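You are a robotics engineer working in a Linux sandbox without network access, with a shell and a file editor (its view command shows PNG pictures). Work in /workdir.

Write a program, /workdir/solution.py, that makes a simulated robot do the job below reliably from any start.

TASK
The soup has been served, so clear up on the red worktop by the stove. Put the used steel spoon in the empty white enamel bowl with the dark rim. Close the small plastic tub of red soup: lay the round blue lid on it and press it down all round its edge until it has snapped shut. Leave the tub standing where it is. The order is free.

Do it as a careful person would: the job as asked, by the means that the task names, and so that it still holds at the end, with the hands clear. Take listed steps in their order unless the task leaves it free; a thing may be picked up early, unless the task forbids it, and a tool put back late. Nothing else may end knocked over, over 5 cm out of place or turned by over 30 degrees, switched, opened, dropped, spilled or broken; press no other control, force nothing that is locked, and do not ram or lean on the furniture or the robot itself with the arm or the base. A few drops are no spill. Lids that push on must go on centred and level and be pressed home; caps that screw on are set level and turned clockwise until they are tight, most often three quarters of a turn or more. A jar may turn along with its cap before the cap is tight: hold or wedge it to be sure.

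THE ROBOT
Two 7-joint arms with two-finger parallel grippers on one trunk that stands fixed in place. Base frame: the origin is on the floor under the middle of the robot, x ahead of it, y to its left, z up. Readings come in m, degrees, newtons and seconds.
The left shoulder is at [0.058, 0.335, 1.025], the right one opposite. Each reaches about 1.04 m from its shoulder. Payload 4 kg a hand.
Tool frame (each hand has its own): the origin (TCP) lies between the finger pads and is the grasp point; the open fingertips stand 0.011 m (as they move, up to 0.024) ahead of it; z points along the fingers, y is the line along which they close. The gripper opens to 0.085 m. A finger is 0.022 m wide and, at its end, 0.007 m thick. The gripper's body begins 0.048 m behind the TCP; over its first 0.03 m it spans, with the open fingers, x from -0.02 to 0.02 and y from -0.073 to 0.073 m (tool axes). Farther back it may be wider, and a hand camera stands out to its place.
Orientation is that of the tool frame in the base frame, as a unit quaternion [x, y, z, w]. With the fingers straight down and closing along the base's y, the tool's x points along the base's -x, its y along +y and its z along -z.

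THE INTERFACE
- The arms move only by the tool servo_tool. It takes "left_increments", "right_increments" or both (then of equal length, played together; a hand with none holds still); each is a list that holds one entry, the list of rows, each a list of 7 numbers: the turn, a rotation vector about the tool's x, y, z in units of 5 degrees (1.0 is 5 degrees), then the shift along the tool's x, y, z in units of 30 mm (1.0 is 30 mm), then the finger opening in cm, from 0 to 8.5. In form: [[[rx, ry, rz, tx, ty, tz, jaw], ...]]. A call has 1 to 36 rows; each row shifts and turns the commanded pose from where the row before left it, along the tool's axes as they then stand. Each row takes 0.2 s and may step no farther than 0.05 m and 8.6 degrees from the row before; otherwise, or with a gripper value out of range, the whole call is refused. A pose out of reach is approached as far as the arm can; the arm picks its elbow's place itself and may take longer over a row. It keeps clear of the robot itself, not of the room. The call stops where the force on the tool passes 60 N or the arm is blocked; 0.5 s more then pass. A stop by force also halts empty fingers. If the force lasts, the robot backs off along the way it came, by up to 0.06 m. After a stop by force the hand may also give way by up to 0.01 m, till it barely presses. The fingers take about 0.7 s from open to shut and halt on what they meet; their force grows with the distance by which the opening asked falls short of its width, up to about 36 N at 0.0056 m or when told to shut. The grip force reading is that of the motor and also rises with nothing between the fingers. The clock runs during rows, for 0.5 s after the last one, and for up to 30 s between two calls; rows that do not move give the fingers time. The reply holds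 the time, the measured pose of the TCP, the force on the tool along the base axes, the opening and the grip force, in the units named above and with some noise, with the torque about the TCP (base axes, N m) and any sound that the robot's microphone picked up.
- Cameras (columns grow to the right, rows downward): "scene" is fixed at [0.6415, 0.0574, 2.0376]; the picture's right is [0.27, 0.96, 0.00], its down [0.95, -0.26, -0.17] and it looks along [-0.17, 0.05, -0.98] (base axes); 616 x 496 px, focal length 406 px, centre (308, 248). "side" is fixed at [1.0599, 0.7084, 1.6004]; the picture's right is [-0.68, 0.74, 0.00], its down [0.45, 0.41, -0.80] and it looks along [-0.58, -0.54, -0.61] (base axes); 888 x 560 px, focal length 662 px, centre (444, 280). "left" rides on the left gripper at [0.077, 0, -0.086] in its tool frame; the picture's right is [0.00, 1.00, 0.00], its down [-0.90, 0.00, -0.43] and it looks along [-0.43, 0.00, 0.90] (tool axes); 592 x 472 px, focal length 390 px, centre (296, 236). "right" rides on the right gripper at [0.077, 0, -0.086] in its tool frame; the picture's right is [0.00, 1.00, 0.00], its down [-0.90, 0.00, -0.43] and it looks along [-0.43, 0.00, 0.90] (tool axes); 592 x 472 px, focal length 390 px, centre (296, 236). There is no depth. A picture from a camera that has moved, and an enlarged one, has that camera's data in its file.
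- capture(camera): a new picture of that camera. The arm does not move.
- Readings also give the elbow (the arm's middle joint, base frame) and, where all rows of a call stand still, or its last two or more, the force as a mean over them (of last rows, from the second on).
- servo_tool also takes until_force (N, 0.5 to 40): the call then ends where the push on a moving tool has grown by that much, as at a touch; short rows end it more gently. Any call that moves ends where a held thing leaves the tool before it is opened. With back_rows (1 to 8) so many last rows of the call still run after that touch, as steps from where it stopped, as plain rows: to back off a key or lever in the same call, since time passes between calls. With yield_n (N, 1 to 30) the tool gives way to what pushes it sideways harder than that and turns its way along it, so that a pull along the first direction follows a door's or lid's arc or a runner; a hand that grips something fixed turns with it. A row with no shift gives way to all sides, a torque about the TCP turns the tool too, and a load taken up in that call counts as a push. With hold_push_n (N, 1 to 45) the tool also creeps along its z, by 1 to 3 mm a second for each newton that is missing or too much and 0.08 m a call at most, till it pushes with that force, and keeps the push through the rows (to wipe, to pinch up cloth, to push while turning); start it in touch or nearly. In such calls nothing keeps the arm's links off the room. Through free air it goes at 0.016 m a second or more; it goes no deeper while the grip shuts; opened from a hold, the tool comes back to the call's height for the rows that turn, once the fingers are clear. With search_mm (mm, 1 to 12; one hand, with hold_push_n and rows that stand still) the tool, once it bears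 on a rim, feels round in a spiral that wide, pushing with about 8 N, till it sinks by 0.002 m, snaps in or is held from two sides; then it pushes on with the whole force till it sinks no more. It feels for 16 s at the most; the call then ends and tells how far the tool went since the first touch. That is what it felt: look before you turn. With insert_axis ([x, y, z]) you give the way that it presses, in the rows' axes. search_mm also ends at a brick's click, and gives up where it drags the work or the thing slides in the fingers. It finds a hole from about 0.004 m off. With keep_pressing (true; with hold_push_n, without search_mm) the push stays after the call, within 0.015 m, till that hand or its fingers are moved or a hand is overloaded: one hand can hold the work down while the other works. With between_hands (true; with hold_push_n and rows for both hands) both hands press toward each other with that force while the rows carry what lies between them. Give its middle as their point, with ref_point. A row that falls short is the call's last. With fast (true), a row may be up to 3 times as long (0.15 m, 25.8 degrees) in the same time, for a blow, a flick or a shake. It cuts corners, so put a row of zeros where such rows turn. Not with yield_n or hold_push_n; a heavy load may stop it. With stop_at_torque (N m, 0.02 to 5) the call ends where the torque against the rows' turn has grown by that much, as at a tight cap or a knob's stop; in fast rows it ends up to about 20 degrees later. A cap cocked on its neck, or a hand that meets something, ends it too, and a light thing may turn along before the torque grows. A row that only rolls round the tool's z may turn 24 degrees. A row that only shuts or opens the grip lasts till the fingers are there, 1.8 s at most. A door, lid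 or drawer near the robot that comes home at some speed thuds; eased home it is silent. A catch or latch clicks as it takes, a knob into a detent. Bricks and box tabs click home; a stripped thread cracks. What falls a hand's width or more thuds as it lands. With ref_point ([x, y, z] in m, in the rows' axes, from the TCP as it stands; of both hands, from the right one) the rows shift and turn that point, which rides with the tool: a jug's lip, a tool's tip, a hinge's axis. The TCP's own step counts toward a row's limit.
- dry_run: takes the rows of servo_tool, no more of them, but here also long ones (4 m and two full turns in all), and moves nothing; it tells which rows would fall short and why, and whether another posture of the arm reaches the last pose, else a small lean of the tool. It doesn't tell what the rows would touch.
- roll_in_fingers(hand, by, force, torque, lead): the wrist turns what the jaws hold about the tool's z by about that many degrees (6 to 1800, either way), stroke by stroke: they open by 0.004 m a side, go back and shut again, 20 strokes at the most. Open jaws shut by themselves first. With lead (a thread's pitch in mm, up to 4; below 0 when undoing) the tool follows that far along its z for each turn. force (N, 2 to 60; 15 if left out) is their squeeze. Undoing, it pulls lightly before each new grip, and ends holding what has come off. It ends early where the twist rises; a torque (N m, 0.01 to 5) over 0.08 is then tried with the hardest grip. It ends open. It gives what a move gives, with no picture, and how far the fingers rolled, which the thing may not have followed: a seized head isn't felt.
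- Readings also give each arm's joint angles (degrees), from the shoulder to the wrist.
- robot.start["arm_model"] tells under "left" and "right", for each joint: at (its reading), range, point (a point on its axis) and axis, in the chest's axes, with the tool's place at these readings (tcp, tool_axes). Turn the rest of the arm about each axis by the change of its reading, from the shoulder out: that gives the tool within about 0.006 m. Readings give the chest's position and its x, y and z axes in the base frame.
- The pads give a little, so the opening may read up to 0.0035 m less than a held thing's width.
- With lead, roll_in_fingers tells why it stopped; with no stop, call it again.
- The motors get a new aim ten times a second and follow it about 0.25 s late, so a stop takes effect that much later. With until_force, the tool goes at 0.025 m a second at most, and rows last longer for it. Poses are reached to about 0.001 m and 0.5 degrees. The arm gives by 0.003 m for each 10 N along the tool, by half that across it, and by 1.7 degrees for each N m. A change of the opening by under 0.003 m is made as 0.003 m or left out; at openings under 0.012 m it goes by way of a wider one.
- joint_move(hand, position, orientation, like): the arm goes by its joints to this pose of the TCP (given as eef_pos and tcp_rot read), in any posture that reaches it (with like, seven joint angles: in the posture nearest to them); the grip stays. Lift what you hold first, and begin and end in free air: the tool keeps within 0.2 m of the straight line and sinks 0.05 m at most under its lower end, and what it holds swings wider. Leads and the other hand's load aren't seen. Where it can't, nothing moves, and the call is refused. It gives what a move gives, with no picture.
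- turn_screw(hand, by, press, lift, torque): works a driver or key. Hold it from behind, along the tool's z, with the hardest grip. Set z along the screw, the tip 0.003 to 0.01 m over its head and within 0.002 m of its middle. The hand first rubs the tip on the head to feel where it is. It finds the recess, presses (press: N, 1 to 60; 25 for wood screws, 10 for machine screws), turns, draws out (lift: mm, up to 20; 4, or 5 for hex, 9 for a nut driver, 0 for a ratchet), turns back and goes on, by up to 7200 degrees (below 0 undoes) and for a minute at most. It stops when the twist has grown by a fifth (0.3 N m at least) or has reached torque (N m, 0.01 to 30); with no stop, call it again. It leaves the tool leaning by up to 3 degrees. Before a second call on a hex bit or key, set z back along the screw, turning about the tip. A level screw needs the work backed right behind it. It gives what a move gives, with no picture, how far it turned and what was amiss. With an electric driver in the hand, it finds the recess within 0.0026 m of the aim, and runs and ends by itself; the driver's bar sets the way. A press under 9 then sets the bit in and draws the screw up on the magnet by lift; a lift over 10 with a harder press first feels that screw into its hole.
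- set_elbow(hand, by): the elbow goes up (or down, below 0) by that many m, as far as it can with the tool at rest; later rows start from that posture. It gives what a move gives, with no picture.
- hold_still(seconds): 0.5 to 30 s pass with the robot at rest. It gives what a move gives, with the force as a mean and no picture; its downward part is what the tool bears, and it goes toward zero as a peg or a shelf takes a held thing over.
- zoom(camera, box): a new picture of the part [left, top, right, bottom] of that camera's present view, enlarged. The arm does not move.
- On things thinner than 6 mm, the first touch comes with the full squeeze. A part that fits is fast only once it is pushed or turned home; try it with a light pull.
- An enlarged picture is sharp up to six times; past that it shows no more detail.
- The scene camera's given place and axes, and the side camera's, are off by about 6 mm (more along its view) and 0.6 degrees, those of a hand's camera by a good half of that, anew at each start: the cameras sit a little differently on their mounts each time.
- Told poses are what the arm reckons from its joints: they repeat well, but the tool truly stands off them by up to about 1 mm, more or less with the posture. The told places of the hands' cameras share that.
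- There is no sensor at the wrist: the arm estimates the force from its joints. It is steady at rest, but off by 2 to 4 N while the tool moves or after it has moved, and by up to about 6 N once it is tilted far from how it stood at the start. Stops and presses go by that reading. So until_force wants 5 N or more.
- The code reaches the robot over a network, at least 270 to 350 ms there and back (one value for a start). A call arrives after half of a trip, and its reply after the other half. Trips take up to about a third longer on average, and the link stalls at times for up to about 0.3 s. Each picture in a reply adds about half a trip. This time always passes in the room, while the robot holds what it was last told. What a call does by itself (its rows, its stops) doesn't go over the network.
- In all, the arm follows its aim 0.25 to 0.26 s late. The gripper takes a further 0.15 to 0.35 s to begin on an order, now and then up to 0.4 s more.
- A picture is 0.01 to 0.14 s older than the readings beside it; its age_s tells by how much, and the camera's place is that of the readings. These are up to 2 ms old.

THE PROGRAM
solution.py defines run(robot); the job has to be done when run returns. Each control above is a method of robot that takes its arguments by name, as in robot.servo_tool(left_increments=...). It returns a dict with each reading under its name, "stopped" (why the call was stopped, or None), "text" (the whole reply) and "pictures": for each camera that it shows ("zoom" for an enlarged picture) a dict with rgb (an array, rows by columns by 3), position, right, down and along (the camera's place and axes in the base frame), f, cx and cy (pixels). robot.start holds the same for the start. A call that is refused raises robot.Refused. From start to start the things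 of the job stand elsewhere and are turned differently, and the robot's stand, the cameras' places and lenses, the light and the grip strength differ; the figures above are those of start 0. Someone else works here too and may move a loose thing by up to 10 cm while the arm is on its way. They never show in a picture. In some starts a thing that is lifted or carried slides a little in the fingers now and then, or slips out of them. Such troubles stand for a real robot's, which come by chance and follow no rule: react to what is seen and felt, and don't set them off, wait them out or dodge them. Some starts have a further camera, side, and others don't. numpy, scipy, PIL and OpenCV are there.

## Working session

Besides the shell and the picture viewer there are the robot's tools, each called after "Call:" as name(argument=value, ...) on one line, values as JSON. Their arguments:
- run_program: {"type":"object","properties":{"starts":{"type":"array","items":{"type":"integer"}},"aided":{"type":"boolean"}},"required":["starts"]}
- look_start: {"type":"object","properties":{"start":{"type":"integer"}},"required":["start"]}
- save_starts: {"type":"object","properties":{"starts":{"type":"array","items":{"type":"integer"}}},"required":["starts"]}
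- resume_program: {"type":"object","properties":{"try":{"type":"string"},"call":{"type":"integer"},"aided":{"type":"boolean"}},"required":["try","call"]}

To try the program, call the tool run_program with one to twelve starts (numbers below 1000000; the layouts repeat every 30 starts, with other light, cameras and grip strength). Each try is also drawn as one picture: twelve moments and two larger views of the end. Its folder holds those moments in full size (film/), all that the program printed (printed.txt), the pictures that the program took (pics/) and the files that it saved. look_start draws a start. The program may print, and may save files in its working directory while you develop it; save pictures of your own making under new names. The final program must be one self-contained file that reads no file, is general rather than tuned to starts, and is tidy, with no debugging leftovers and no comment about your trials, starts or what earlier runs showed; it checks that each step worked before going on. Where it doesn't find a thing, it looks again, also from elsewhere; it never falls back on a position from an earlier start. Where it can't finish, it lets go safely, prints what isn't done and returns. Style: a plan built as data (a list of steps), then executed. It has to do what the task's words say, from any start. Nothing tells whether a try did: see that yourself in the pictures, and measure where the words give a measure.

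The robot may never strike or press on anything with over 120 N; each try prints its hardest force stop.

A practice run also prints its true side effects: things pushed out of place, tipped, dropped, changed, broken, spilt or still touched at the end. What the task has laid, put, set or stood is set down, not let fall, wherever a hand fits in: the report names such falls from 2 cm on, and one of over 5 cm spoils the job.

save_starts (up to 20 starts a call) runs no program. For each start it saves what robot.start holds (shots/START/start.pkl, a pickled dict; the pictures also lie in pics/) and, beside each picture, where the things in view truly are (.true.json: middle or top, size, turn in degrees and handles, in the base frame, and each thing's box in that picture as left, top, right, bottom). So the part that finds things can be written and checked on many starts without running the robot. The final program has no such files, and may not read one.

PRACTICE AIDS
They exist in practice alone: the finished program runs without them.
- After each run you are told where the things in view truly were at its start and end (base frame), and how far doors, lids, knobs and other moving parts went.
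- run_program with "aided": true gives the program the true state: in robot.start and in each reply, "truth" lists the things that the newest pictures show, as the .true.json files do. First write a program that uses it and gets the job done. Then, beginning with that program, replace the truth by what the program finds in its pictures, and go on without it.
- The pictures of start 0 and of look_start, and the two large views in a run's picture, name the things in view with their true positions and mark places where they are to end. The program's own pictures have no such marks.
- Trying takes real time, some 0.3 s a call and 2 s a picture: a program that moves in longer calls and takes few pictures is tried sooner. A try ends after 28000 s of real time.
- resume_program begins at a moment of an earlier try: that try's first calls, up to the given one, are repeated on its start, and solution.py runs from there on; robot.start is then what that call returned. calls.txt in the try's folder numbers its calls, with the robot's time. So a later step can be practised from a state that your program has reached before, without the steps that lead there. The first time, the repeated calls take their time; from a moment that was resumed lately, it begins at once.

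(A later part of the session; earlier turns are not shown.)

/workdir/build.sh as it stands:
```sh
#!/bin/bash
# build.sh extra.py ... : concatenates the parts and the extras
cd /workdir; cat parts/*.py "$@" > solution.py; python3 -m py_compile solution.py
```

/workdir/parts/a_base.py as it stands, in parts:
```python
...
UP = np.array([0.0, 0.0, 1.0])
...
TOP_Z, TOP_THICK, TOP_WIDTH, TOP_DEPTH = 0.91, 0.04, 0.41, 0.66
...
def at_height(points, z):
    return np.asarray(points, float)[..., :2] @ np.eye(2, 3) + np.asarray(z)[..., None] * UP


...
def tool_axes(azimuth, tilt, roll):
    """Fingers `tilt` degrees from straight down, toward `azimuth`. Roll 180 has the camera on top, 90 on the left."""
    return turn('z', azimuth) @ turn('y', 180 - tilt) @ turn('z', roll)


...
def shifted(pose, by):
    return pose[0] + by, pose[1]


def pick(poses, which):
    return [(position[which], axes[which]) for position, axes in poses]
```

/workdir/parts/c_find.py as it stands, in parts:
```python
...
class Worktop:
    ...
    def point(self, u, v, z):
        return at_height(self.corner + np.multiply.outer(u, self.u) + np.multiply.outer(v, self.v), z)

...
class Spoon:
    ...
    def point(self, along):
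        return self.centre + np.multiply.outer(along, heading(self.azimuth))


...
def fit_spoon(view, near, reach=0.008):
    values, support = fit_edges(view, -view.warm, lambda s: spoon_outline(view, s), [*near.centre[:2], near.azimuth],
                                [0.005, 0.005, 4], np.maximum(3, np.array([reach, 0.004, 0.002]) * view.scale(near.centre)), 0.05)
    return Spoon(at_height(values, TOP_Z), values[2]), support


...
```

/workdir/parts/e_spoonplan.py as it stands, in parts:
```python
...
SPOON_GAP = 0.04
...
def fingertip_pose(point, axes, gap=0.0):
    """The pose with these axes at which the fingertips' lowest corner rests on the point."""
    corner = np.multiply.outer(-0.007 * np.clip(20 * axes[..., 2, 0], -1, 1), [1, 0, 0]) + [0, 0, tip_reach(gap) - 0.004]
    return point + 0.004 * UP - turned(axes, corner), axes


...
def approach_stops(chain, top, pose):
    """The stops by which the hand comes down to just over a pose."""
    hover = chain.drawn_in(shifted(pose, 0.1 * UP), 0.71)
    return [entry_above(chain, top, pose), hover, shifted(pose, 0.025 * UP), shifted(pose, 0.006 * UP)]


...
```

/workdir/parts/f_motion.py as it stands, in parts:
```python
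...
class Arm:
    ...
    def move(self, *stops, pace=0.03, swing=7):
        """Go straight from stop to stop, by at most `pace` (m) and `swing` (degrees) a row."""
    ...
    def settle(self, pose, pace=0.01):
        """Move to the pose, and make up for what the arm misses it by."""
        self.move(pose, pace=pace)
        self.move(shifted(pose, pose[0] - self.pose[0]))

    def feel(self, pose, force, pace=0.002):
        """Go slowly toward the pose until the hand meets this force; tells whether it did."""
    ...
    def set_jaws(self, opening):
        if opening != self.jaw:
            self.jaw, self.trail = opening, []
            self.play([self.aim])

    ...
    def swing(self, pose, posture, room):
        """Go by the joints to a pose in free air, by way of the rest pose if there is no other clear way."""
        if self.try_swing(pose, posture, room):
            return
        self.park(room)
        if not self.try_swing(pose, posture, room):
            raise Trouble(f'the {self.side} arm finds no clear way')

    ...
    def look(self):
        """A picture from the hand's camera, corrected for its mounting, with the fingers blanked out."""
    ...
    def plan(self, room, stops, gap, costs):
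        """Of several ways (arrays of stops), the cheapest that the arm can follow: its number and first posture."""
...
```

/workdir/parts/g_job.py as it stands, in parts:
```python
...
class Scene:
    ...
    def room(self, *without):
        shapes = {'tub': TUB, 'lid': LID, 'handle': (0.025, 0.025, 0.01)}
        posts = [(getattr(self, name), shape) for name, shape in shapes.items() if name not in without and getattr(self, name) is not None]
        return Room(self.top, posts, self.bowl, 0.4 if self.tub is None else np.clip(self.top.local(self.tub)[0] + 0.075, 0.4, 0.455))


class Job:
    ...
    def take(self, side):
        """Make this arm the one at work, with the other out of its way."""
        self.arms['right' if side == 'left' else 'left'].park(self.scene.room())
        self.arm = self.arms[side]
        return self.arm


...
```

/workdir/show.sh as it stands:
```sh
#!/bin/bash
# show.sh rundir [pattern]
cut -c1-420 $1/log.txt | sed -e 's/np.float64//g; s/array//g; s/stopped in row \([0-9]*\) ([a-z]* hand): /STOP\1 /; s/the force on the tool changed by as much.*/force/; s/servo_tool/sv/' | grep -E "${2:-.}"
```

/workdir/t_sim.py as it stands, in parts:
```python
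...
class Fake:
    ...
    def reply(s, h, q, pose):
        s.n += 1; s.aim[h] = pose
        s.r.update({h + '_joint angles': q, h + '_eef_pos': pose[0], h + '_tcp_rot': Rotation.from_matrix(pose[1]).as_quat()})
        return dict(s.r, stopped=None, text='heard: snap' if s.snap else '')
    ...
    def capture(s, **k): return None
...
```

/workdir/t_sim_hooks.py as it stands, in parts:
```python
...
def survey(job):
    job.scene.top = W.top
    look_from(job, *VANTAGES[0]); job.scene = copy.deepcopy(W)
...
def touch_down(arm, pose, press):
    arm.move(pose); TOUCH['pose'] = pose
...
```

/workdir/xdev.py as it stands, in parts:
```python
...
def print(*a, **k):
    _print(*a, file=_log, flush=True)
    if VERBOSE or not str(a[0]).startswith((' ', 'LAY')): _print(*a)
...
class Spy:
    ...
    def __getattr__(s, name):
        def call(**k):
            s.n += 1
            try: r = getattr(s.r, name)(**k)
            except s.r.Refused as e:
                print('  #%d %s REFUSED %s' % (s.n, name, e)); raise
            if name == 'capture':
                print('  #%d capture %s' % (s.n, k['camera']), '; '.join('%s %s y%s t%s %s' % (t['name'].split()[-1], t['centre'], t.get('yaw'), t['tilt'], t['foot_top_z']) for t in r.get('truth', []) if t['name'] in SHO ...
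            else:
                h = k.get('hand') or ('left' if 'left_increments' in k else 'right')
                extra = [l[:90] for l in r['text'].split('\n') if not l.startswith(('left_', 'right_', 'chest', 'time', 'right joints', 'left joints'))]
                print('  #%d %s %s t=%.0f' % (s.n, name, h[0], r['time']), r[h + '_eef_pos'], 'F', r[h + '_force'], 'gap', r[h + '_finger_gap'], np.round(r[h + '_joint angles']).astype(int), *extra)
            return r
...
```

```bash
cd /workdir; ./show.sh runs/040_start129 | awk '/Now: lay the lid/{exit} {print}' | grep -v -E "fit_worktop|find_|fit_tilted" | cut -c1-190 | head -120
```

```text
  #1 capture scene 
  #2 joint_move r t=11 [0.3002, -0.4804, 1.1995] F [-1.6, -0.9, -3.4] gap 0.0851 [ 70 -45  34  95  38 104 -24]
  #3 joint_move l t=21 [0.5952, 0.0995, 1.2949] F [1.3, 1.6, -1.4] gap 0.0851 [  0  13 -15  63 -19  67  33]
  #4 capture left 
    fit_spoon -> (Spoon(centre=([0.6855, 0.0904, 0.91  ]), azimuth=(20.088842806161722)), 0.982)
Now: put the spoon in the bowl.
  #5 joint_move l t=30 [0.2997, 0.4798, 1.1998] F [-0.4, -0.4, -0.2] gap 0.0851 [-46 -15   2  94 -15  87  47]
  #6 sv r t=32 [0.2999, -0.4803, 1.1996] F [-1.2, -0.3, -2.7] gap 0.0396 [ 70 -45  34  95  38 104 -24]
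  #7 joint_move r t=36 [0.5723, 0.0264, 1.1598] F [-1.0, 0.6, 0.6] gap 0.0396 [ 28  30 -21  51  20  80 -25]
  #8 sv r t=38 [0.6267, 0.0694, 1.0361] F [-0.9, -0.4, -2.5] gap 0.0396 [ 30  41 -18  55  22  66 -28]
  #9 capture right 
    fit_spoon -> (Spoon(centre=([0.687 , 0.0906, 0.91  ]), azimuth=(19.95598328849087)), 0.692)
  #10 sv r t=41 [0.6274, 0.0693, 0.9598] F [0.0, 2.2, -4.2] gap 0.0396 [ 30  43 -17  64  23  54 -31]
  #11 sv r t=42 [0.628, 0.0695, 0.9474] F [0.0, 1.1, -2.2] gap 0.0396 [ 30  44 -16  66  24  53 -32]
  #12 sv r t=43 [0.627, 0.069, 0.9469] F [-0.6, 0.9, -2.0] gap 0.0396 [ 30  44 -16  66  24  52 -32]
  #13 capture right 
    fit_spoon -> (Spoon(centre=([0.6875, 0.0905, 0.91  ]), azimuth=(20.00163811294753)), 1.000)
  #14 sv r t=46 [0.6272, 0.0693, 0.9351] F [-1.1, 1.2, -1.8] gap 0.0396 [ 30  44 -16  67  24  51 -32] STOP9 force
  #15 sv r t=47 [0.6271, 0.0696, 0.9351] F [-2.1, 1.6, 0.9] gap 0.04 [ 30  44 -16  67  24  50 -32]
  #16 sv r t=49 [0.6285, 0.0688, 0.9368] F [-1.1, 0.6, 2.7] gap 0.0163 [ 30  44 -16  66  24  51 -32]
  #17 sv r t=50 [0.6277, 0.0692, 0.9502] F [-0.7, 0.3, -2.3] gap 0.0 [ 30  44 -16  65  23  53 -31] STOP3 the held thing left the tool; the commanded pose is now the
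That did not work: the right hand stopped: STOP3 the held thing left the tool; the commanded pose is now the measured one.
  #18 sv r t=52 [0.6169, 0.0656, 0.9781] F [-1.3, 0.3, -1.3] gap 0.0 [ 30  41 -17  65  22  56 -30]
  #19 sv r t=54 [0.5693, 0.0277, 1.1603] F [-2.4, 0.6, -4.1] gap 0.0 [ 30  30 -18  51  18  80 -24]
  #20 joint_move r t=58 [0.2998, -0.4803, 1.2001] F [-1.7, 0.1, -1.0] gap 0.0 [ 35 -30  39  95  17  88   6]
  #21 joint_move l t=61 [0.5867, 0.1054, 1.2945] F [1.5, 0.8, -1.0] gap 0.0851 [ -2  11 -18  65 -19  66  33]
  #22 capture left 
    fit_spoon -> (Spoon(centre=([0.6839, 0.0898, 0.91  ]), azimuth=(21.291362879146476)), 0.982)
Now: put the spoon in the bowl.
  #23 joint_move l t=68 [0.2991, 0.4798, 1.2] F [0.4, 0.6, 0.7] gap 0.0851 [-46 -15   2  94 -14  87  47]
  #24 sv r t=69 [0.3001, -0.4801, 1.2003] F [-1.3, 0.4, -2.0] gap 0.04 [ 35 -30  39  95  17  88   6]
  #25 joint_move r t=74 [0.6145, 0.0632, 1.1604] F [0.5, 1.6, -2.3] gap 0.04 [ 45  19   2  87  40  27 -50]
  #26 sv r t=76 [0.6143, 0.0632, 1.0313] F [0.0, 1.2, -1.3] gap 0.04 [ 67  29  34 102  65   3 -86]
  #27 capture right 
    fit_spoon -> (Spoon(centre=([0.6867, 0.0898, 0.91  ]), azimuth=(21.163100080855912)), 0.679)
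  #28 sv r t=78 [0.6173, 0.0631, 0.9562] F [-0.3, 2.2, -2.8] gap 0.04 [ 80  46  59 107  52 -18 -87]
  #29 sv r t=79 [0.6172, 0.0636, 0.943] F [1.4, 2.4, -2.1] gap 0.04 [ 80  48  60 107  49 -20 -86]
  #30 sv r t=80 [0.6171, 0.063, 0.9438] F [1.6, 2.4, -2.4] gap 0.04 [ 80  48  60 107  49 -20 -86]
  #31 capture right 
    fit_spoon -> (Spoon(centre=([0.687 , 0.0901, 0.91  ]), azimuth=(21.187015914390578)), 0.964)
  #32 sv r t=83 [0.6173, 0.0627, 0.9321] F [0.1, 2.2, -1.6] gap 0.04 [ 80  50  60 108  46 -22 -85] STOP10 force
  #33 sv r t=84 [0.6173, 0.0628, 0.932] F [-1.0, 1.9, 2.1] gap 0.04 [ 80  50  60 108  46 -22 -84]
  #34 sv r t=87 [0.6177, 0.0623, 0.9329] F [-1.8, 1.3, 4.3] gap 0.0163 [ 80  50  61 108  45 -22 -84]
  #35 sv r t=88 [0.6171, 0.0631, 0.9462] F [-0.7, 0.1, -2.3] gap 0.0099 [ 80  47  59 107  48 -19 -85]
  #36 sv r t=89 [0.6171, 0.0629, 0.9469] F [-0.7, 0.3, -2.3] gap 0.0 [ 80  47  59 107  48 -19 -85] STOP1 the held thing left the tool; the commanded pose is now the
That did not work: the right hand stopped: STOP1 the held thing left the tool; the commanded pose is now the measured one.
  #37 sv r t=90 [0.5947, 0.054, 0.9641] F [1.2, 1.7, -2.3] gap 0.0 [ 83  43  60 111  48 -18 -83]
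  #38 sv r t=93 [0.5947, 0.054, 1.1598] F [0.5, 2.8, -3.3] gap 0.0 [ 49  16   7  91  40  26 -52]
  #39 joint_move r t=98 [0.3004, -0.4795, 1.2001] F [-0.7, 1.3, -1.9] gap 0.0 [ 70 -45  34  95  38 104 -25]
  #40 joint_move l t=101 [0.5867, 0.1058, 1.2947] F [2.4, 1.7, 0.8] gap 0.0851 [ -2  12 -18  64 -19  67  32]
  #41 capture left 
    fit_spoon -> (Spoon(centre=([0.683 , 0.0885, 0.91  ]), azimuth=(21.95841211457954)), 0.964)
Now: put the spoon in the bowl.
  #42 joint_move l t=108 [0.2994, 0.4799, 1.2008] F [0.5, 1.3, -1.9] gap 0.0851 [-46 -15   2  94 -15  87  47]
  #43 sv r t=110 [0.3003, -0.4796, 1.2] F [-0.8, 2.2, -2.9] gap 0.04 [ 70 -45  34  95  38 104 -25]
  #44 joint_move r t=115 [0.6137, 0.0608, 1.1602] F [-1.3, 0.7, -3.2] gap 0.04 [ 43  18   0  87  41  27 -50]
  #45 sv r t=117 [0.6142, 0.0604, 1.0307] F [-0.6, 0.9, -0.5] gap 0.04 [ 67  29  36 102  63   2 -84]
  #46 capture right 
    fit_spoon -> (Spoon(centre=([0.686 , 0.0889, 0.91  ]), azimuth=(21.928092293320983)), 0.643)
  #47 sv r t=119 [0.6162, 0.0609, 0.9559] F [0.0, 3.2, -3.3] gap 0.04 [ 79  45  57 107  50 -18 -84]
  #48 sv r t=121 [0.6166, 0.0617, 0.9432] F [-1.1, 2.1, -2.5] gap 0.04 [ 79  47  58 108  47 -20 -83]
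  #49 sv r t=122 [0.6173, 0.0605, 0.9426] F [-0.3, 2.6, -2.7] gap 0.04 [ 79  47  58 108  47 -20 -82]
  #50 capture right 
    fit_spoon -> (Spoon(centre=([0.6862, 0.0893, 0.91  ]), azimuth=(21.958205809398656)), 0.929)
  #51 sv r t=125 [0.617, 0.061, 0.932] F [-1.5, 4.0, -2.0] gap 0.04 [ 80  50  60 108  45 -22 -83] STOP9 force
  #52 sv r t=126 [0.6172, 0.0611, 0.932] F [-2.3, 3.8, 1.4] gap 0.04 [ 80  50  60 108  45 -23 -82]
  #53 sv r t=128 [0.6182, 0.0601, 0.9331] F [-1.5, 2.5, 2.8] gap 0.0163 [ 79  50  60 108  45 -22 -83]
  #54 sv r t=129 [0.6169, 0.0615, 0.9458] F [-0.1, 2.2, -2.6] gap 0.0163 [ 79  47  58 108  47 -20 -82]
  #55 sv r t=132 [0.615, 0.0615, 1.0415] F [-1.0, 1.2, -1.8] gap 0.0 [ 62  27  28 101  71   5 -90] STOP6 the held thing left the tool; the commanded pose is now the
That did not work: the right hand stopped: STOP6 the held thing left the tool; the commanded pose is now the measured one.
  #56 sv r t=133 [0.5921, 0.0522, 1.0587] F [1.1, 2.3, -1.5] gap 0.0 [ 63  22  26 104  70   9 -87]
  #57 sv r t=135 [0.5916, 0.0522, 1.1603] F [0.9, 3.2, -4.8] gap 0.0 [ 45  16   1  92  43  26 -53]
  #58 joint_move r t=140 [0.2997, -0.4798, 1.2005] F [-1.5, 1.5, -2.4] gap 0.0 [ 69 -46  34  95  38 104 -24]
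  #59 joint_move l t=143 [0.587, 0.1059, 1.2948] F [1.1, 1.1, -1.9] gap 0.0851 [ -3  12 -18  64 -19  67  32]
  #60 capture left 
    fit_spoon -> (Spoon(centre=([0.6641, 0.0799, 0.91  ]), azimuth=(23.56396164927996)), 0.964)
Now: put the spoon in the bowl.
  #61 joint_move l t=150 [0.2996, 0.4802, 1.1999] F [1.7, 0.0, 0.4] gap 0.0851 [-46 -15   2  94 -14  87  47]
  #62 sv r t=152 [0.2999, -0.4798, 1.2004] F [-1.0, 1.5, -2.9] gap 0.04 [ 69 -46  34  95  38 104 -24]
  #63 joint_move r t=156 [0.5729, 0.0288, 1.1602] F [-2.3, 1.7, -1.2] gap 0.04 [ 28  30 -22  51  19  80 -21]
  #64 sv r t=158 [0.6059, 0.0548, 1.0361] F [-0.6, 0.1, -1.3] gap 0.04 [ 28  37 -19  62  21  62 -24]
  #65 capture right 
    fit_spoon -> (Spoon(centre=([0.6658, 0.08  , 0.91  ]), azimuth=(23.48964307652512)), 0.558)
  #66 sv r t=160 [0.6082, 0.0548, 0.9598] F [-2.0, 1.3, -1.8] gap 0.04 [ 28  40 -17  71  22  51 -27]
  #67 sv r t=162 [0.6089, 0.0547, 0.9477] F [-3.1, -0.1, -1.6] gap 0.04 [ 28  40 -17  72  23  49 -28]
  #68 sv r t=163 [0.6075, 0.0549, 0.9474] F [-3.0, 0.9, -2.0] gap 0.04 [ 28  40 -17  73  23  49 -28]
  #69 capture right 
    fit_spoon -> (Spoon(centre=([0.6664, 0.08  , 0.91  ]), azimuth=(23.53929990348172)), 1.000)
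  #70 sv r t=166 [0.6075, 0.0547, 0.935] F [-2.8, 0.2, -1.5] gap 0.04 [ 28  41 -16  74  23  47 -28] STOP10 force
  #71 sv r t=167 [0.6075, 0.0549, 0.935] F [-3.9, -0.5, 1.3] gap 0.04 [ 29  41 -16  74  23  47 -28]
  #72 sv r t=169 [0.6073, 0.0568, 0.9367] F [-3.8, 1.4, 4.2] gap 0.0168 [ 29  41 -16  74  23  46 -29]
  #73 sv r t=170 [0.6081, 0.0545, 0.9501] F [-1.3, 0.8, -3.7] gap 0.0168 [ 28  40 -17  72  22  49 -28]
  #74 sv r t=172 [0.606, 0.0548, 1.0542] F [-2.6, 2.2, -3.9] gap 0.0 [ 29  36 -18  60  19  65 -23] STOP7 the held thing left the tool; the commanded pose is now the
That did not work: the right hand stopped: STOP7 the held thing left the tool; the commanded pose is now the measured one.
  #75 sv r t=174 [0.5951, 0.0505, 1.0824] F [-2.3, 1.9, -1.9] gap 0.0 [ 29  34 -19  58  19  68 -23]
  #76 sv r t=175 [0.5721, 0.0318, 1.1601] F [-0.6, 1.7, -2.6] gap 0.0 [ 29  30 -19  51  17  79 -20]
  #77 joint_move r t=179 [0.2999, -0.4799, 1.1999] F [-0.8, 1.6, -3.2] gap 0.0 [ 35 -30  39  95  17  88   7]
  #78 joint_move l t=182 [0.5873, 0.1057, 1.2943] F [0.2, 0.8, -0.7] gap 0.0851 [ -2  12 -18  64 -19  67  32]
  #79 capture left 
    fit_spoon -> (Spoon(centre=([0.6428, 0.0685, 0.91  ]), azimuth=(24.18135012252897)), 0.982)
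Now: put the spoon in the bowl.
  #80 joint_move l t=190 [0.2991, 0.4806, 1.2] F [1.5, 0.3, 1.7] gap 0.0851 [-46 -15   2  94 -14  87  47]
  #81 sv r t=191 [0.3, -0.48, 1.2] F [-0.5, 1.5, -3.4] gap 0.04 [ 35 -30  39  95  17  88   7]
  #82 joint_move r t=195 [0.5704, 0.0315, 1.1602] F [-1.5, 0.7, -3.5] gap 0.04 [ 28  30 -22  51  19  80 -20]
  #83 sv r t=197 [0.5858, 0.0424, 1.0344] F [-2.8, 0.9, -4.2] gap 0.04 [ 27  33 -20  69  20  59 -25]
  #84 capture right 
    fit_spoon -> (Spoon(centre=([0.6449, 0.0687, 0.91  ]), azimuth=(24.001504808356238)), 0.615)
  #85 sv r t=199 [0.5872, 0.0432, 0.9599] F [-1.0, 2.7, -1.8] gap 0.04 [ 28  37 -18  77  22  48 -28]
  #86 sv r t=200 [0.5872, 0.043, 0.9468] F [-0.7, 3.3, -4.2] gap 0.04 [ 28  37 -17  79  23  46 -29]
  #87 sv r t=201 [0.5874, 0.043, 0.9473] F [-0.6, 3.2, -4.2] gap 0.04 [ 28  37 -17  78  23  46 -29]
  #88 capture right 
    fit_spoon -> (Spoon(centre=([0.6454, 0.0687, 0.91  ]), azimuth=(24.138935625686283)), 1.000)
  #89 sv r t=205 [0.5873, 0.0429, 0.9349] F [-1.2, 2.8, -3.0] gap 0.04 [ 28  38 -17  80  23  44 -29] STOP10 force
  #90 sv r t=206 [0.5872, 0.043, 0.9349] F [-1.9, 2.4, 0.0] gap 0.04 [ 28  38 -17  80  24  44 -30]
  #91 sv r t=207 [0.5867, 0.0455, 0.937] F [-3.4, 2.9, 3.6] gap 0.0168 [ 28  38 -17  79  23  44 -29]
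  #92 sv r t=209 [0.5873, 0.0426, 0.9508] F [-0.5, 0.7, -3.1] gap 0.0 [ 28  37 -17  78  22  47 -28] STOP3 the held thing left the tool; the commanded pose is now the
That did not work: the right hand stopped: STOP3 the held thing left the tool; the commanded pose is now the measured one.
  #93 sv r t=210 [0.5773, 0.0381, 0.9788] F [-0.7, 2.7, -1.9] gap 0.0 [ 28  34 -18  77  21  50 -28]
  #94 sv r t=212 [0.569, 0.0322, 1.16] F [-2.3, 1.2, -3.9] gap 0.0 [ 29  30 -19  51  17  80 -20]
  #95 joint_move r t=216 [0.2998, -0.4802, 1.2] F [-2.0, 2.0, -2.4] gap 0.0 [ 35 -30  39  95  17  88   6]
```

```bash
cd /workdir && for d in runs/040_*; do echo "$d: $(grep -c 'heard: snap' $d/log.txt) snap; $(grep -h 'heard' $d/log.txt | grep -o 'heard: [a-z ,]*' | sort | uniq -c | tr '\n' ' ') $(grep shows_bowl $d/log.txt | tr '\n' ' ')"; done; for d in runs/040_*; do echo $d;  grep -A0 -B1 -E "fit_tilted_lid|slipped" $d/log.txt | grep -A1 "capture right" | grep fit_tilted | sed -e 's/np.float64//g; s/array//g' | cut -c1-110 | head -6; done
```

```text
runs/040_start120: 1 snap;       1 heard: snap stopped in row       shows_bowl 0 16 
runs/040_start121: 1 snap;       1 heard: snap stopped in row        1 heard: thud stopped in row       shows_bowl 0 0 
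runs/040_start122: 1 snap;       1 heard: snap stopped in row       shows_bowl 0 0 
runs/040_start125: 1 snap;       1 heard: snap stopped in row       shows_bowl 0 13 
runs/040_start126: 1 snap;       1 heard: snap stopped in row        1 heard: thud stopped in row       shows_bowl 0 71 
runs/040_start128: 1 snap;       1 heard: snap stopped in row       shows_bowl 0 31 
runs/040_start129: 1 snap;       1 heard: snap stopped in row   
runs/040_start130: 1 snap;       1 heard: snap stopped in row       shows_bowl 0 85 
runs/040_start131: 1 snap;       1 heard: snap stopped in row       shows_bowl 0 0 
runs/040_start132: 1 snap;       1 heard: snap stopped in row       shows_bowl 0 28 
runs/040_start120
    fit_tilted_lid -> ([ 0.6057 -0.0135  1.0619], [-0.0499  0.104   0.9933], 0.188)
    fit_tilted_lid -> ([ 0.6108 -0.0145  1.0522], [0.096  0.2115 0.9727], 0.593)
    fit_tilted_lid -> ([ 0.6101 -0.0141  1.0547], [0.0849 0.1466 0.9855], 0.700)
    fit_tilted_lid -> ([ 0.7499 -0.1581  1.0565], [0.0667 0.1136 0.9913], 0.576)
    fit_tilted_lid -> ([ 0.75   -0.1585  1.0112], [0.0794 0.1024 0.9916], 0.752)
    fit_tilted_lid -> ([ 0.7657 -0.1376  0.9842], [ 0.0069 -0.0025  1.    ], 1.000)
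runs/040_start121
    fit_tilted_lid -> ([ 0.5854 -0.0645  1.0624], [0.0038 0.0343 0.9994], 0.439)
    fit_tilted_lid -> ([ 0.5991 -0.0616  1.0601], [0.0529 0.0804 0.9954], 0.714)
    fit_tilted_lid -> ([ 0.7539 -0.2238  1.0615], [0.0303 0.0416 0.9987], 0.897)
    fit_tilted_lid -> ([ 0.7521 -0.2264  1.016 ], [0.0197 0.0898 0.9958], 0.714)
    fit_tilted_lid -> ([ 0.7726 -0.1991  0.9845], [-0.012   0.0183  0.9998], 0.937)
runs/040_start122
    fit_tilted_lid -> ([ 0.5884 -0.1419  1.0643], [-0.0107  0.0396  0.9992], 0.727)
    fit_tilted_lid -> ([ 0.725 -0.349  1.065], [-0.0307  0.0131  0.9994], 0.764)
    fit_tilted_lid -> ([ 0.7288 -0.3452  1.0173], [0.03   0.0219 0.9993], 0.912)
    fit_tilted_lid -> ([ 0.7432 -0.3245  0.9846], [-0.0254 -0.0126  0.9996], 1.000)
runs/040_start125
    fit_tilted_lid -> ([ 0.6497 -0.0623  1.0526], [0.0893 0.2245 0.9704], 0.578)
    fit_tilted_lid -> ([ 0.6508 -0.0619  1.0619], [0.0373 0.0469 0.9982], 0.927)
    fit_tilted_lid -> ([ 0.7856 -0.2613  1.062 ], [0.0065 0.0563 0.9984], 0.877)
    fit_tilted_lid -> ([ 0.7856 -0.2617  1.0173], [0.0085 0.0537 0.9985], 0.865)
    fit_tilted_lid -> ([ 0.8014 -0.2415  0.9851], [0.0032 0.0376 0.9993], 1.000)
runs/040_start126
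    fit_tilted_lid -> ([ 0.6611 -0.0545  1.065 ], [-0.0489  0.0453  0.9978], 0.652)
    fit_tilted_lid -> ([ 0.7699 -0.2103  1.063 ], [0.0291 0.0345 0.999 ], 0.866)
    fit_tilted_lid -> ([ 0.77   -0.21    1.0176], [0.0312 0.0342 0.9989], 0.851)
    fit_tilted_lid -> ([ 0.7867 -0.1875  0.9849], [-0.0745 -0.0257  0.9969], 1.000)
    fit_tilted_lid -> ([ 0.7931 -0.1848  0.9825], [-0.0013 -0.0021  1.    ], 1.000)
runs/040_start128
    fit_tilted_lid -> ([ 0.5891 -0.0557  1.0602], [-0.0525  0.0867  0.9948], 0.348)
    fit_tilted_lid -> ([ 0.5796 -0.054   1.0608], [-0.0535  0.0929  0.9942], 0.348)
    fit_tilted_lid -> ([ 0.5868 -0.0576  1.0542], [0.0964 0.1496 0.984 ], 0.802)
    fit_tilted_lid -> ([ 0.7812 -0.1882  1.0561], [0.0815 0.1242 0.9889], 0.727)
    fit_tilted_lid -> ([ 0.7816 -0.1876  1.0105], [0.0812 0.1224 0.9892], 0.752)
    fit_tilted_lid -> ([ 0.7942 -0.1683  0.9846], [-0.0035 -0.0121  0.9999], 1.000)
runs/040_start129
    fit_tilted_lid -> ([ 0.6153 -0.0982  1.068 ], [-0.0476  0.0274  0.9985], 0.677)
    fit_tilted_lid -> ([ 0.7109 -0.2049  1.0624], [0.0232 0.0413 0.9989], 0.852)
    fit_tilted_lid -> ([ 0.7108 -0.2048  1.0178], [0.0218 0.0396 0.999 ], 0.840)
    fit_tilted_lid -> ([ 0.7299 -0.1833  0.9866], [-0.0598 -0.0081  0.9982], 1.000)
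    fit_tilted_lid -> ([ 0.7321 -0.1816  0.9845], [0.0092 0.0027 1.    ], 1.000)
runs/040_start130
    fit_tilted_lid -> ([ 0.6651 -0.0777  1.0644], [0.0118 0.0428 0.999 ], 0.840)
    fit_tilted_lid -> ([ 0.7916 -0.2227  1.0654], [-0.0087  0.0168  0.9998], 0.963)
    fit_tilted_lid -> ([ 0.7925 -0.2221  1.0181], [0.0217 0.0193 0.9996], 0.851)
    fit_tilted_lid -> ([ 0.8089 -0.2011  0.9866], [-0.0871  0.005   0.9962], 1.000)
    fit_tilted_lid -> ([ 0.8157 -0.2002  0.9844], [ 0.0019 -0.0182  0.9998], 1.000)
runs/040_start131
    fit_tilted_lid -> ([ 0.6082 -0.0059  1.0608], [0.0286 0.0552 0.9981], 0.752)
    fit_tilted_lid -> ([ 0.7155 -0.1779  1.0629], [0.009  0.019  0.9998], 0.902)
    fit_tilted_lid -> ([ 0.7156 -0.1775  1.0178], [0.0094 0.0197 0.9998], 0.915)
    fit_tilted_lid -> ([ 0.7306 -0.1568  0.9833], [-0.0281 -0.0286  0.9992], 1.000)
runs/040_start132
    fit_tilted_lid -> ([ 0.6445 -0.1168  1.0601], [-0.0454  0.1713  0.9842], 0.258)
    fit_tilted_lid -> ([ 0.6392 -0.1116  1.0623], [-0.0027  0.0692  0.9976], 0.789)
    fit_tilted_lid -> ([ 0.7274 -0.2312  1.0642], [-0.0227  0.0368  0.9991], 0.802)
    fit_tilted_lid -> ([ 0.7274 -0.231   1.0188], [-0.022   0.0353  0.9991], 0.764)
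    fit_tilted_lid -> ([ 0.7444 -0.2118  0.9852], [-0.0063 -0.0185  0.9998], 1.000)
```

```bash
cd /workdir && sed -i "s/'gap', r\[h + '_finger_gap'\], /'gap', r[h + '_finger_gap'], 'G', r[h + '_grip_force'], /" xdev.py && cat > x7.py <<'EOF'

def run(robot):
    robot = Spy(robot); job = Job(robot); survey(job)
    arm = job.take('right')
    def truth():
        r = robot.r.capture(camera='right'); t = [t for t in r['truth'] if t['name'] == 'spoon']
        return t[0] if t else None
    first = True
    for along, lean, press in [(-0.062, 11, 0.003), (-0.062, 0, 0.003), (-0.04, 0, 0.003), (-0.015, 0, 0.003), (0.005, 0, 0.003), (-0.062, 22, 0.003), (-0.04, 22, 0.003), (-0.015, 22, 0.003), (0.005, 22, 0.003),
                               (-0.062, 44, 0.003), (-0.04, 44, 0.003), (-0.015, 44, 0.003), (0.005, 44, 0.003), (-0.062, 22, 0.008), (-0.04, 22, 0.008), (-0.015, 22, 0.008)]:
        spoon = job.scene.spoon
        grasp = fingertip_pose(spoon.point(along), tool_axes(spoon.azimuth, lean, 180))
        arm.set_jaws(SPOON_GAP)
        if first:
            stops = approach_stops(arm.chain, job.scene.top, pick([grasp], None)[0])
            _, posture = arm.plan(job.scene.room(), stops, SPOON_GAP, np.zeros(1)); stops = pick(stops, 0)
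            arm.swing(stops[0], posture, job.scene.room()); arm.move(stops[1]); first = False
        t = truth(); job.scene.spoon = spoon = Spoon(at_height(t['centre'], TOP_Z), t['yaw'])
        spoon = job.scene.spoon = fit_spoon(arm.look(), spoon)[0]
        grasp = fingertip_pose(spoon.point(along), tool_axes(spoon.azimuth, lean, 180))
        try:
            arm.move(shifted(grasp, 0.025 * UP), pace=0.015); arm.settle(shifted(grasp, 0.012 * UP))
            touch_down(arm, grasp, press); arm.set_jaws(0.0); out = [arm.gap, arm.reply['right_grip_force'], arm.reply['right_force'][2]]
            arm.move(shifted(grasp, 0.015 * UP), pace=0.008); t = truth(); out += [arm.gap, t['tilt'], t['foot_top_z']]
            arm.move(shifted(grasp, 0.035 * UP), pace=0.02); t = truth(); out += [arm.gap, t['tilt'], t['foot_top_z']]
            arm.move(shifted(grasp, 0.015 * UP), shifted(grasp, 0.045 * UP), shifted(grasp, 0.015 * UP), shifted(grasp, 0.045 * UP), pace=0.03); robot.hold_still(seconds=3); t = truth(); out += [arm.gap, t['tilt'], t['foot_top_z']]
            arm.feel(shifted(grasp, 0.002 * UP), 6, pace=0.004)
        except Trouble as e: out.append(str(e)[:70])
        print('R', along, lean, press, *out)
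        arm.set_jaws(SPOON_GAP); arm.move(shifted(arm.aim, 0.04 * UP))
EOF
./build.sh xdev.py x7.py
```

```text
(no output)
```

Call:
run_program(starts=[129], aided=true)

```text
start 129: the program crashed; ended at 77 s after 39 calls; force stops 0; side effects: none; picture: runs/041_start129/film.png
truly, at the start (base frame, m): spoon middle [0.687, 0.092, 0.914], turned 20.0 degrees; enamel bowl middle [0.877, -0.052, 0.953], turned 89.0 degrees; soup tub middle [0.731, -0.181, 0.945], turned 39.0 degrees; soup tub lid middle [0.631, -0.094, 0.915], turned -135.0 degrees
truly, at the end (base frame, m): spoon middle [0.723, 0.047, 0.914], turned 13.0 degrees; enamel bowl middle [0.877, -0.052, 0.953], turned 89.0 degrees; soup tub middle [0.731, -0.181, 0.945], turned 39.0 degrees; soup tub lid middle [0.631, -0.094, 0.915], turned -135.0 degrees; stove-side top drawer middle [0.761, -0.05, 0.768], slid to 0.0 (shut 0.0, open 0.41); front right burner knob middle [0.764, 0.339, 0.824], turned to 0.0 degrees (shut 0.0, open 170.0); stove-side second drawer middle [0.76, -0.049, 0.602], slid to 0.0 (shut 0.0, open 0.41); spoon rest middle [0.982, -0.239, 0.922], turned -135.0 degrees; sugar shaker middle [0.875, -0.345, 0.977], turned -135.0 degrees; shaker cap middle [0.875, -0.345, 1.04], turned -135.0 degrees; back right burner knob middle [0.831, 0.406, 0.824], turned to 0.0 degrees (shut 0.0, open 170.0)
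truly, parts that move: stove-side top drawer slides from 0 (shut) to 410 (open) mm: 0 at the start, 0 to 0 on the way, 0 at the end; front right burner knob turns from 0 (shut) to 170 (open) degrees: 0 at the start, 0 to 0 on the way, 0 at the end; back right burner knob turns from 0 (shut) to 170 (open) degrees: 0 at the start, 0 to 0 on the way, 0 at the end; stove-side second drawer slides from 0 (shut) to 410 (open) mm: 0 at the start, 0 to 0 on the way, 0 at the end
R -0.062 11 0.003 0.0 0.8 1.7 0.0 0 [0.91, 0.919] 0.0 0 [0.91, 0.919] 0.0 0 [0.91, 0.919]
R -0.062 0 0.003 0.0177 21.7 3.1 0.0177 0 [0.929, 0.938] the right hand stopped: stopped in row 1 (right hand): the held thing 
Traceback (most recent call last):
  File "solution.py", line 1467, in run
    arm.set_jaws(SPOON_GAP); arm.move(shifted(arm.aim, 0.04 * UP))
                             ~~~~~~~~^^^^^^^^^^^^^^^^^^^^^^^^^^^^^
  File "solution.py", line 769, in move
    raise Trouble(f'the {self.side} hand fell short')
<run_path>.Trouble: the right hand fell short
```

```bash
cd /workdir && ./show.sh runs/041_start129 | sed -e 's/; bowl.*//' | cut -c1-210 | tail -n 45; ls runs/041_start129/pics/*.png | tr '\n' ' '
```

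```text
  #1 capture scene spoon [0.687, 0.092, 0.914] y20.0 t0 [0.91, 0.919]
    fit_worktop -> (Worktop(corner=([ 0.4705, -0.0584,  0.91  ]), azimuth=(-45.74179935490734)), 0.725)
  #2 joint_move r t=11 [0.2997, -0.4802, 1.2001] F [-2.9, -1.1, -3.7] gap 0.0851 G 0.0 [ 70 -45  34  95  38 104 -24]
  #3 joint_move l t=20 [0.5956, 0.0997, 1.2944] F [0.8, 0.2, -2.6] gap 0.0851 G 0.1 [  0  13 -16  62 -19  67  32]
  #4 capture left spoon [0.687, 0.092, 0.914] y20.0 t0 [0.91, 0.919]
    fit_worktop -> (Worktop(corner=([ 0.4639, -0.0533,  0.91  ]), azimuth=(-44.92564978841229)), 0.990)
    find_bowl -> [ 0.876  -0.0533  0.994 ]
    fit_spoon -> (Spoon(centre=([0.6855, 0.0906, 0.91  ]), azimuth=(20.051882832668287)), 0.964)
    fit_tilted_lid -> ([ 0.6298 -0.095   0.9211], [-0.0023 -0.0278  0.9996], 1.000)
    fit_tilted_lid -> ([ 0.6292 -0.0885  0.9405], [ 0.0197 -0.1408  0.9898], 0.644)
    find_lid -> ([ 0.6299 -0.0952  0.92  ], [0. 0. 1.])
    find_tub -> [ 0.7294 -0.1811  0.98  ]
  #5 joint_move l t=25 [0.2991, 0.4799, 1.2001] F [3.0, 0.4, -0.7] gap 0.0851 G 0.1 [-46 -15   2  94 -14  87  47]
  #6 sv r t=27 [0.2998, -0.48, 1.2001] F [-2.5, 0.6, -3.6] gap 0.0396 G 0.0 [ 70 -45  34  95  38 104 -24]
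  #7 joint_move r t=32 [0.5163, -0.0137, 1.1597] F [-1.3, 0.1, -3.5] gap 0.0396 G 0.0 [ 26  28 -22  51  15  92 -22]
  #8 sv r t=34 [0.6297, 0.0707, 1.0361] F [-2.6, -0.1, -2.4] gap 0.0396 G 0.0 [ 32  52 -18  28  18  90 -20]
  #9 capture right spoon [0.687, 0.092, 0.914] y20.0 t0 [0.91, 0.919]
    fit_spoon -> (Spoon(centre=([0.6866, 0.0904, 0.91  ]), azimuth=(19.97992400536413)), 0.636)
  #10 sv r t=37 [0.631, 0.0697, 0.9594] F [-2.5, 0.2, -1.9] gap 0.0396 G 0.0 [ 30  52 -20  44  20  76 -24]
  #11 sv r t=38 [0.6306, 0.0701, 0.9472] F [-1.4, -0.3, -2.2] gap 0.0396 G 0.0 [ 29  53 -20  45  21  74 -24]
  #12 sv r t=39 [0.6317, 0.0706, 0.947] F [-1.4, -0.5, -1.9] gap 0.0396 G 0.1 [ 29  53 -20  45  21  74 -24]
  #13 sv r t=42 [0.6316, 0.0698, 0.9343] F [-1.8, 0.2, -2.9] gap 0.0396 G 0.4 [ 29  53 -20  47  21  72 -25] STOP10 force
  #14 sv r t=43 [0.6316, 0.0699, 0.9343] F [-2.6, -0.1, -0.3] gap 0.0396 G 0.1 [ 29  53 -20  47  21  72 -25]
  #15 sv r t=46 [0.6326, 0.069, 0.9358] F [-0.2, -0.7, 1.7] gap 0.0 G 0.8 [ 29  53 -20  46  20  72 -25]
  #16 sv r t=47 [0.6309, 0.0701, 0.9504] F [-0.1, 0.5, -3.8] gap 0.0 G 0.1 [ 30  53 -20  44  20  75 -24]
  #17 sv r t=48 [0.6314, 0.07, 0.9701] F [-0.5, 2.2, -3.2] gap 0.0 G 0.2 [ 30  52 -20  41  20  78 -23]
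  #18 sv r t=51 [0.6307, 0.0696, 0.9799] F [-1.1, 0.0, -2.6] gap 0.0 G 0.1 [ 30  52 -19  40  19  80 -23]
  #19 hold_still r t=54 [0.6309, 0.0697, 0.9799] F [-1.3, 0.2, -1.3] gap 0.0 G 0.0 [ 30  52 -19  40  19  80 -23]
  #20 sv r t=58 [0.6312, 0.0702, 0.9369] F [-2.3, 0.8, -0.9] gap 0.0 G 0.0 [ 30  53 -19  46  20  73 -24]
R -0.062 11 0.003 0.0 0.8 1.7 0.0 0 [0.91, 0.919] 0.0 0 [0.91, 0.919] 0.0 0 [0.91, 0.919]
  #21 sv r t=60 [0.6312, 0.0704, 0.9374] F [-2.3, 0.7, -0.9] gap 0.04 G 0.0 [ 30  53 -19  46  20  73 -24]
  #22 sv r t=61 [0.6317, 0.0701, 0.9771] F [-1.2, -0.6, -4.5] gap 0.04 G 0.0 [ 30  52 -19  40  19  79 -23]
  #23 capture right spoon [0.732, 0.041, 0.914] y10.0 t0 [0.91, 0.919]
    fit_spoon -> (Spoon(centre=([0.7324, 0.0394, 0.91  ]), azimuth=(10.110955030649412)), 0.791)
  #24 sv r t=64 [0.663, 0.0362, 0.9622] F [-1.4, 0.9, -2.7] gap 0.04 G 0.1 [ 31  69 -17   3  17 105 -20] right hand out of reach, approached as far as the arm can: row 5 (row 5: joint 4 at its en
  #25 sv r t=65 [0.6629, 0.0357, 0.9489] F [0.1, 1.3, -1.4] gap 0.04 G 0.1 [ 30  66 -17  13  17  99 -21]
  #26 sv r t=66 [0.672, 0.0295, 0.9473] F [-1.8, 0.7, -2.2] gap 0.04 G 0.2 [ 30  69 -17   7  17 102 -19]
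  #27 sv r t=69 [0.6664, 0.0337, 0.9331] F [-3.3, -1.3, -1.1] gap 0.04 G 0.4 [ 29  66 -17  16  16  96 -22] STOP11 force
  #28 sv r t=70 [0.6666, 0.0337, 0.933] F [-3.5, -1.3, 1.4] gap 0.04 G 0.5 [ 29  66 -17  17  16  95 -22]
  #29 sv r t=71 [0.6674, 0.0331, 0.9348] F [-2.3, -2.5, 3.1] gap 0.0177 G 21.7 [ 29  66 -17  16  16  96 -22]
  #30 sv r t=73 [0.6634, 0.0354, 0.954] F [-1.6, 0.8, -3.2] gap 0.0177 G 22.1 [ 30  68 -16   8  16 102 -20]
  #31 sv r t=74 [0.6613, 0.0347, 0.9735] F [-1.1, 0.0, -1.3] gap 0.0 G 17.0 [ 31  69 -16   2  16 106 -20] STOP1 the held thing left the tool; the commanded pose is now the
R -0.062 0 0.003 0.0177 21.7 3.1 0.0177 0 [0.929, 0.938] the right hand stopped: STOP1 the held thing 
  #32 sv r t=76 [0.6612, 0.0347, 0.9736] F [-1.2, -0.8, -0.4] gap 0.04 G 0.1 [ 31  69 -16   2  16 106 -20]
  #33 sv r t=77 [0.6596, 0.0336, 0.9835] F [-1.2, 0.9, -1.1] gap 0.04 G 0.1 [ 31  68 -16   2  16 107 -20] right hand out of reach, approached as far as the arm can: row 1 (row 1: joint 4 at its en
runs/041_start129/pics/000_left.png runs/041_start129/pics/000_right.png runs/041_start129/pics/000_scene.png runs/041_start129/pics/000_side.png runs/041_start129/pics/001_scene.png runs/041_start129/pics/006_left.png runs/041_start129/pics/013_right.png runs/041_start129/pics/014_right.png runs/041_start129/pics/024_right.png runs/041_start129/pics/027_right.png runs/041_start129/pics/031_right.png runs/041_start129/pics/036_right.png runs/041_start129/pics/037_right.png runs/041_start129/pics/047_right.png 
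```

```bash
cd /workdir && cat > x7.py <<'EOF'

CASES = [(-0.062, 11, 0.003), (-0.062, 11, 0.003), (-0.062, 11, 0.003), (-0.04, 11, 0.003), (-0.015, 11, 0.003), (0.005, 11, 0.003), (0.02, 11, 0.003), (-0.062, 25, 0.003), (-0.04, 25, 0.003), (-0.015, 25, 0.003), (0.005, 25, 0.003), (0.02, 25, 0.003),
         (-0.062, 44, 0.003), (-0.04, 44, 0.003), (-0.015, 44, 0.003), (0.005, 44, 0.003), (-0.062, 25, 0.008), (-0.04, 25, 0.008), (-0.015, 25, 0.008), (-0.062, 0, 0.003), (-0.04, 0, 0.003)]
def run(robot):
    robot = Spy(robot); job = Job(robot); survey(job)
    arm = job.take('left')
    def truth():
        r = robot.r.capture(camera='left'); t = [t for t in r['truth'] if t['name'] == 'spoon']
        return t[0] if t else dict(tilt=None, foot_top_z=None)
    first = True
    for along, lean, press in CASES:
        spoon = job.scene.spoon
        grasp = fingertip_pose(spoon.point(along), tool_axes(spoon.azimuth, lean, 180))
        arm.set_jaws(SPOON_GAP)
        if first:
            stops = approach_stops(arm.chain, job.scene.top, pick([grasp], None)[0])
            _, posture = arm.plan(job.scene.room(), stops, SPOON_GAP, np.zeros(1)); stops = pick(stops, 0)
            arm.swing(stops[0], posture, job.scene.room()); arm.move(stops[1]); first = False
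        out = []
        try:
            for k in range(2):
                t = truth()
                if t['tilt'] is not None: spoon = Spoon(at_height(t['centre'], TOP_Z), t['yaw'])
                spoon = job.scene.spoon = fit_spoon(arm.look(), spoon)[0]
                grasp = fingertip_pose(spoon.point(along), tool_axes(spoon.azimuth, lean, 180))
                arm.move(shifted(grasp, 0.025 * UP), pace=0.015)
            arm.settle(shifted(grasp, 0.012 * UP))
            touch_down(arm, grasp, press); arm.set_jaws(0.0); out = [arm.gap, arm.reply['left_grip_force'], arm.reply['left_force'][2]]
            arm.move(shifted(grasp, 0.015 * UP), pace=0.008); t = truth(); out += [arm.gap, t['tilt'], t['foot_top_z']]
            arm.move(shifted(grasp, 0.035 * UP), pace=0.02); t = truth(); out += [arm.gap, t['tilt'], t['foot_top_z']]
            arm.move(shifted(grasp, 0.015 * UP), shifted(grasp, 0.045 * UP), shifted(grasp, 0.015 * UP), shifted(grasp, 0.045 * UP), pace=0.03); robot.hold_still(seconds=3); t = truth(); out += [arm.gap, t['tilt'], t['foot_top_z']]
            arm.feel(shifted(grasp, 0.002 * UP), 6, pace=0.004)
        except Trouble as e: out.append(str(e)[22:80])
        print('R', along, lean, press, *out)
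        try: arm.set_jaws(SPOON_GAP); arm.move((at_height(arm.aim[0], 0.99), arm.aim[1]))
        except Trouble as e: print(e)
EOF
./build.sh xdev.py x7.py
```

```text
(no output)
```

Call:
run_program(starts=[129], aided=true)

```text
start 129: the program ran to its end; ended at 605 s after 445 calls; force stops 0; side effects: none; picture: runs/042_start129/film.png
truly, at the start (base frame, m): spoon middle [0.687, 0.092, 0.914], turned 20.0 degrees; enamel bowl middle [0.877, -0.052, 0.953], turned 89.0 degrees; soup tub middle [0.731, -0.181, 0.945], turned 39.0 degrees; soup tub lid middle [0.631, -0.094, 0.915], turned -135.0 degrees
truly, at the end (base frame, m): spoon middle [0.654, 0.064, 0.914], turned 15.0 degrees; enamel bowl middle [0.877, -0.052, 0.953], turned 89.0 degrees; soup tub middle [0.731, -0.181, 0.945], turned 39.0 degrees; soup tub lid middle [0.631, -0.094, 0.915], turned -135.0 degrees; stove-side top drawer middle [0.761, -0.05, 0.768], slid to 0.0 (shut 0.0, open 0.41); front right burner knob middle [0.764, 0.339, 0.824], turned to 0.0 degrees (shut 0.0, open 170.0); stove-side second drawer middle [0.76, -0.049, 0.602], slid to 0.0 (shut 0.0, open 0.41); back right burner knob middle [0.831, 0.406, 0.824], turned to 0.0 degrees (shut 0.0, open 170.0)
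truly, parts that move: stove-side top drawer slides from 0 (shut) to 410 (open) mm: 0 at the start, 0 to 0 on the way, 0 at the end; front right burner knob turns from 0 (shut) to 170 (open) degrees: 0 at the start, 0 to 0 on the way, 0 at the end; back right burner knob turns from 0 (shut) to 170 (open) degrees: 0 at the start, 0 to 0 on the way, 0 at the end; stove-side second drawer slides from 0 (shut) to 410 (open) mm: 0 at the start, 0 to 0 on the way, 0 at the end
R -0.062 11 0.003 0.0168 22.0 6.9 0.0168 0 [0.925, 0.934] 0.0168 0 [0.945, 0.954] 0.0168 0 [0.953, 0.963]
R -0.062 11 0.003 0.0163 22.0 6.1 0.0163 0 [0.924, 0.934] 0.0163 0 [0.945, 0.954] 0.0163 0 [0.954, 0.964]
R -0.062 11 0.003 0.0168 21.1 5.1 0.0168 0 [0.925, 0.934] 0.0163 2 [0.938, 0.955] 0.0163 2 [0.948, 0.965]
R -0.04 11 0.003 0.0145 21.8 4.8 0.0145 0 [0.925, 0.935] 0.0145 0 [0.946, 0.955] 0.0145 0 [0.955, 0.965]
R -0.015 11 0.003 0.0115 22.6 6.6 0.0115 0 [0.925, 0.934] 0.0115 0 [0.945, 0.955] 0.0115 0 [0.955, 0.965]
R 0.005 11 0.003 0.0097 21.5 5.3 0.0097 0 [0.926, 0.935] 0.0032 0 [0.91, 0.919]  stopped in row 1 (left hand): the held thing left the too
R 0.02 11 0.003 0.0087 21.7 3.9 0.0087 0 [0.925, 0.935] 0.0087 0 [0.945, 0.954] 0.0087 0 [0.955, 0.964]
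R -0.062 25 0.003 0.0163 21.7 5.4 0.0163 0 [0.923, 0.933] 0.0163 0 [0.943, 0.953] 0.0163 0 [0.952, 0.962]
R -0.04 25 0.003 0.0145 22.0 5.5 0.0145 0 [0.924, 0.933] 0.0145 0 [0.945, 0.954] 0.0145 0 [0.954, 0.964]
R -0.015 25 0.003 0.012 21.1 6.5 0.012 0 [0.924, 0.933] 0.012 0 [0.943, 0.953] 0.012 0 [0.954, 0.963]
R 0.005 25 0.003 0.0097 22.0 6.0 0.0097 0 [0.924, 0.934] 0.0097 0 [0.944, 0.954] 0.0097 0 [0.955, 0.964]
R 0.02 25 0.003 0.0085 21.8 6.5 0.0085 0 [0.923, 0.933] 0.0085 0 [0.943, 0.953] 0.0085 0 [0.953, 0.963]
R -0.062 44 0.003 0.0168 22.2 5.9 0.0168 0 [0.924, 0.933] 0.0168 0 [0.944, 0.953] 0.0168 0 [0.954, 0.963]
R -0.04 44 0.003 0.0145 22.1 7.1 0.0145 0 [0.923, 0.933] 0.0145 0 [0.943, 0.953] 0.0145 0 [0.953, 0.963]
R -0.015 44 0.003 0.012 21.9 6.8 0.012 0 [0.924, 0.934] 0.012 0 [0.944, 0.954] 0.012 0 [0.954, 0.964]
R 0.005 44 0.003 0.0097 21.9 6.2 0.0097 0 [0.923, 0.933] 0.0097 0 [0.943, 0.953] 0.0092 2 [0.95, 0.966]
R -0.062 25 0.008 0.0168 21.5 12.9 0.0168 0 [0.924, 0.934] 0.0168 0 [0.944, 0.953] 0.0163 3 [0.946, 0.965]
R -0.04 25 0.008 0.0145 21.5 12.2 0.0145 0 [0.924, 0.933] 0.0145 0 [0.944, 0.954] 0.0145 0 [0.954, 0.964]
R -0.015 25 0.008 0.012 21.5 13.3 0.012 0 [0.924, 0.933] 0.012 0 [0.944, 0.953] 0.012 0 [0.954, 0.964]
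R -0.062 0 0.003 0.0177 22.2 6.1 0.0177 0 [0.926, 0.936] 0.0177 0 [0.946, 0.956] 0.0177 0 [0.955, 0.965]
R -0.04 0 0.003 0.0156 21.7 7.3 0.0156 0 [0.926, 0.936] 0.0156 0 [0.946, 0.955] 0.0156 0 [0.956, 0.966]
```

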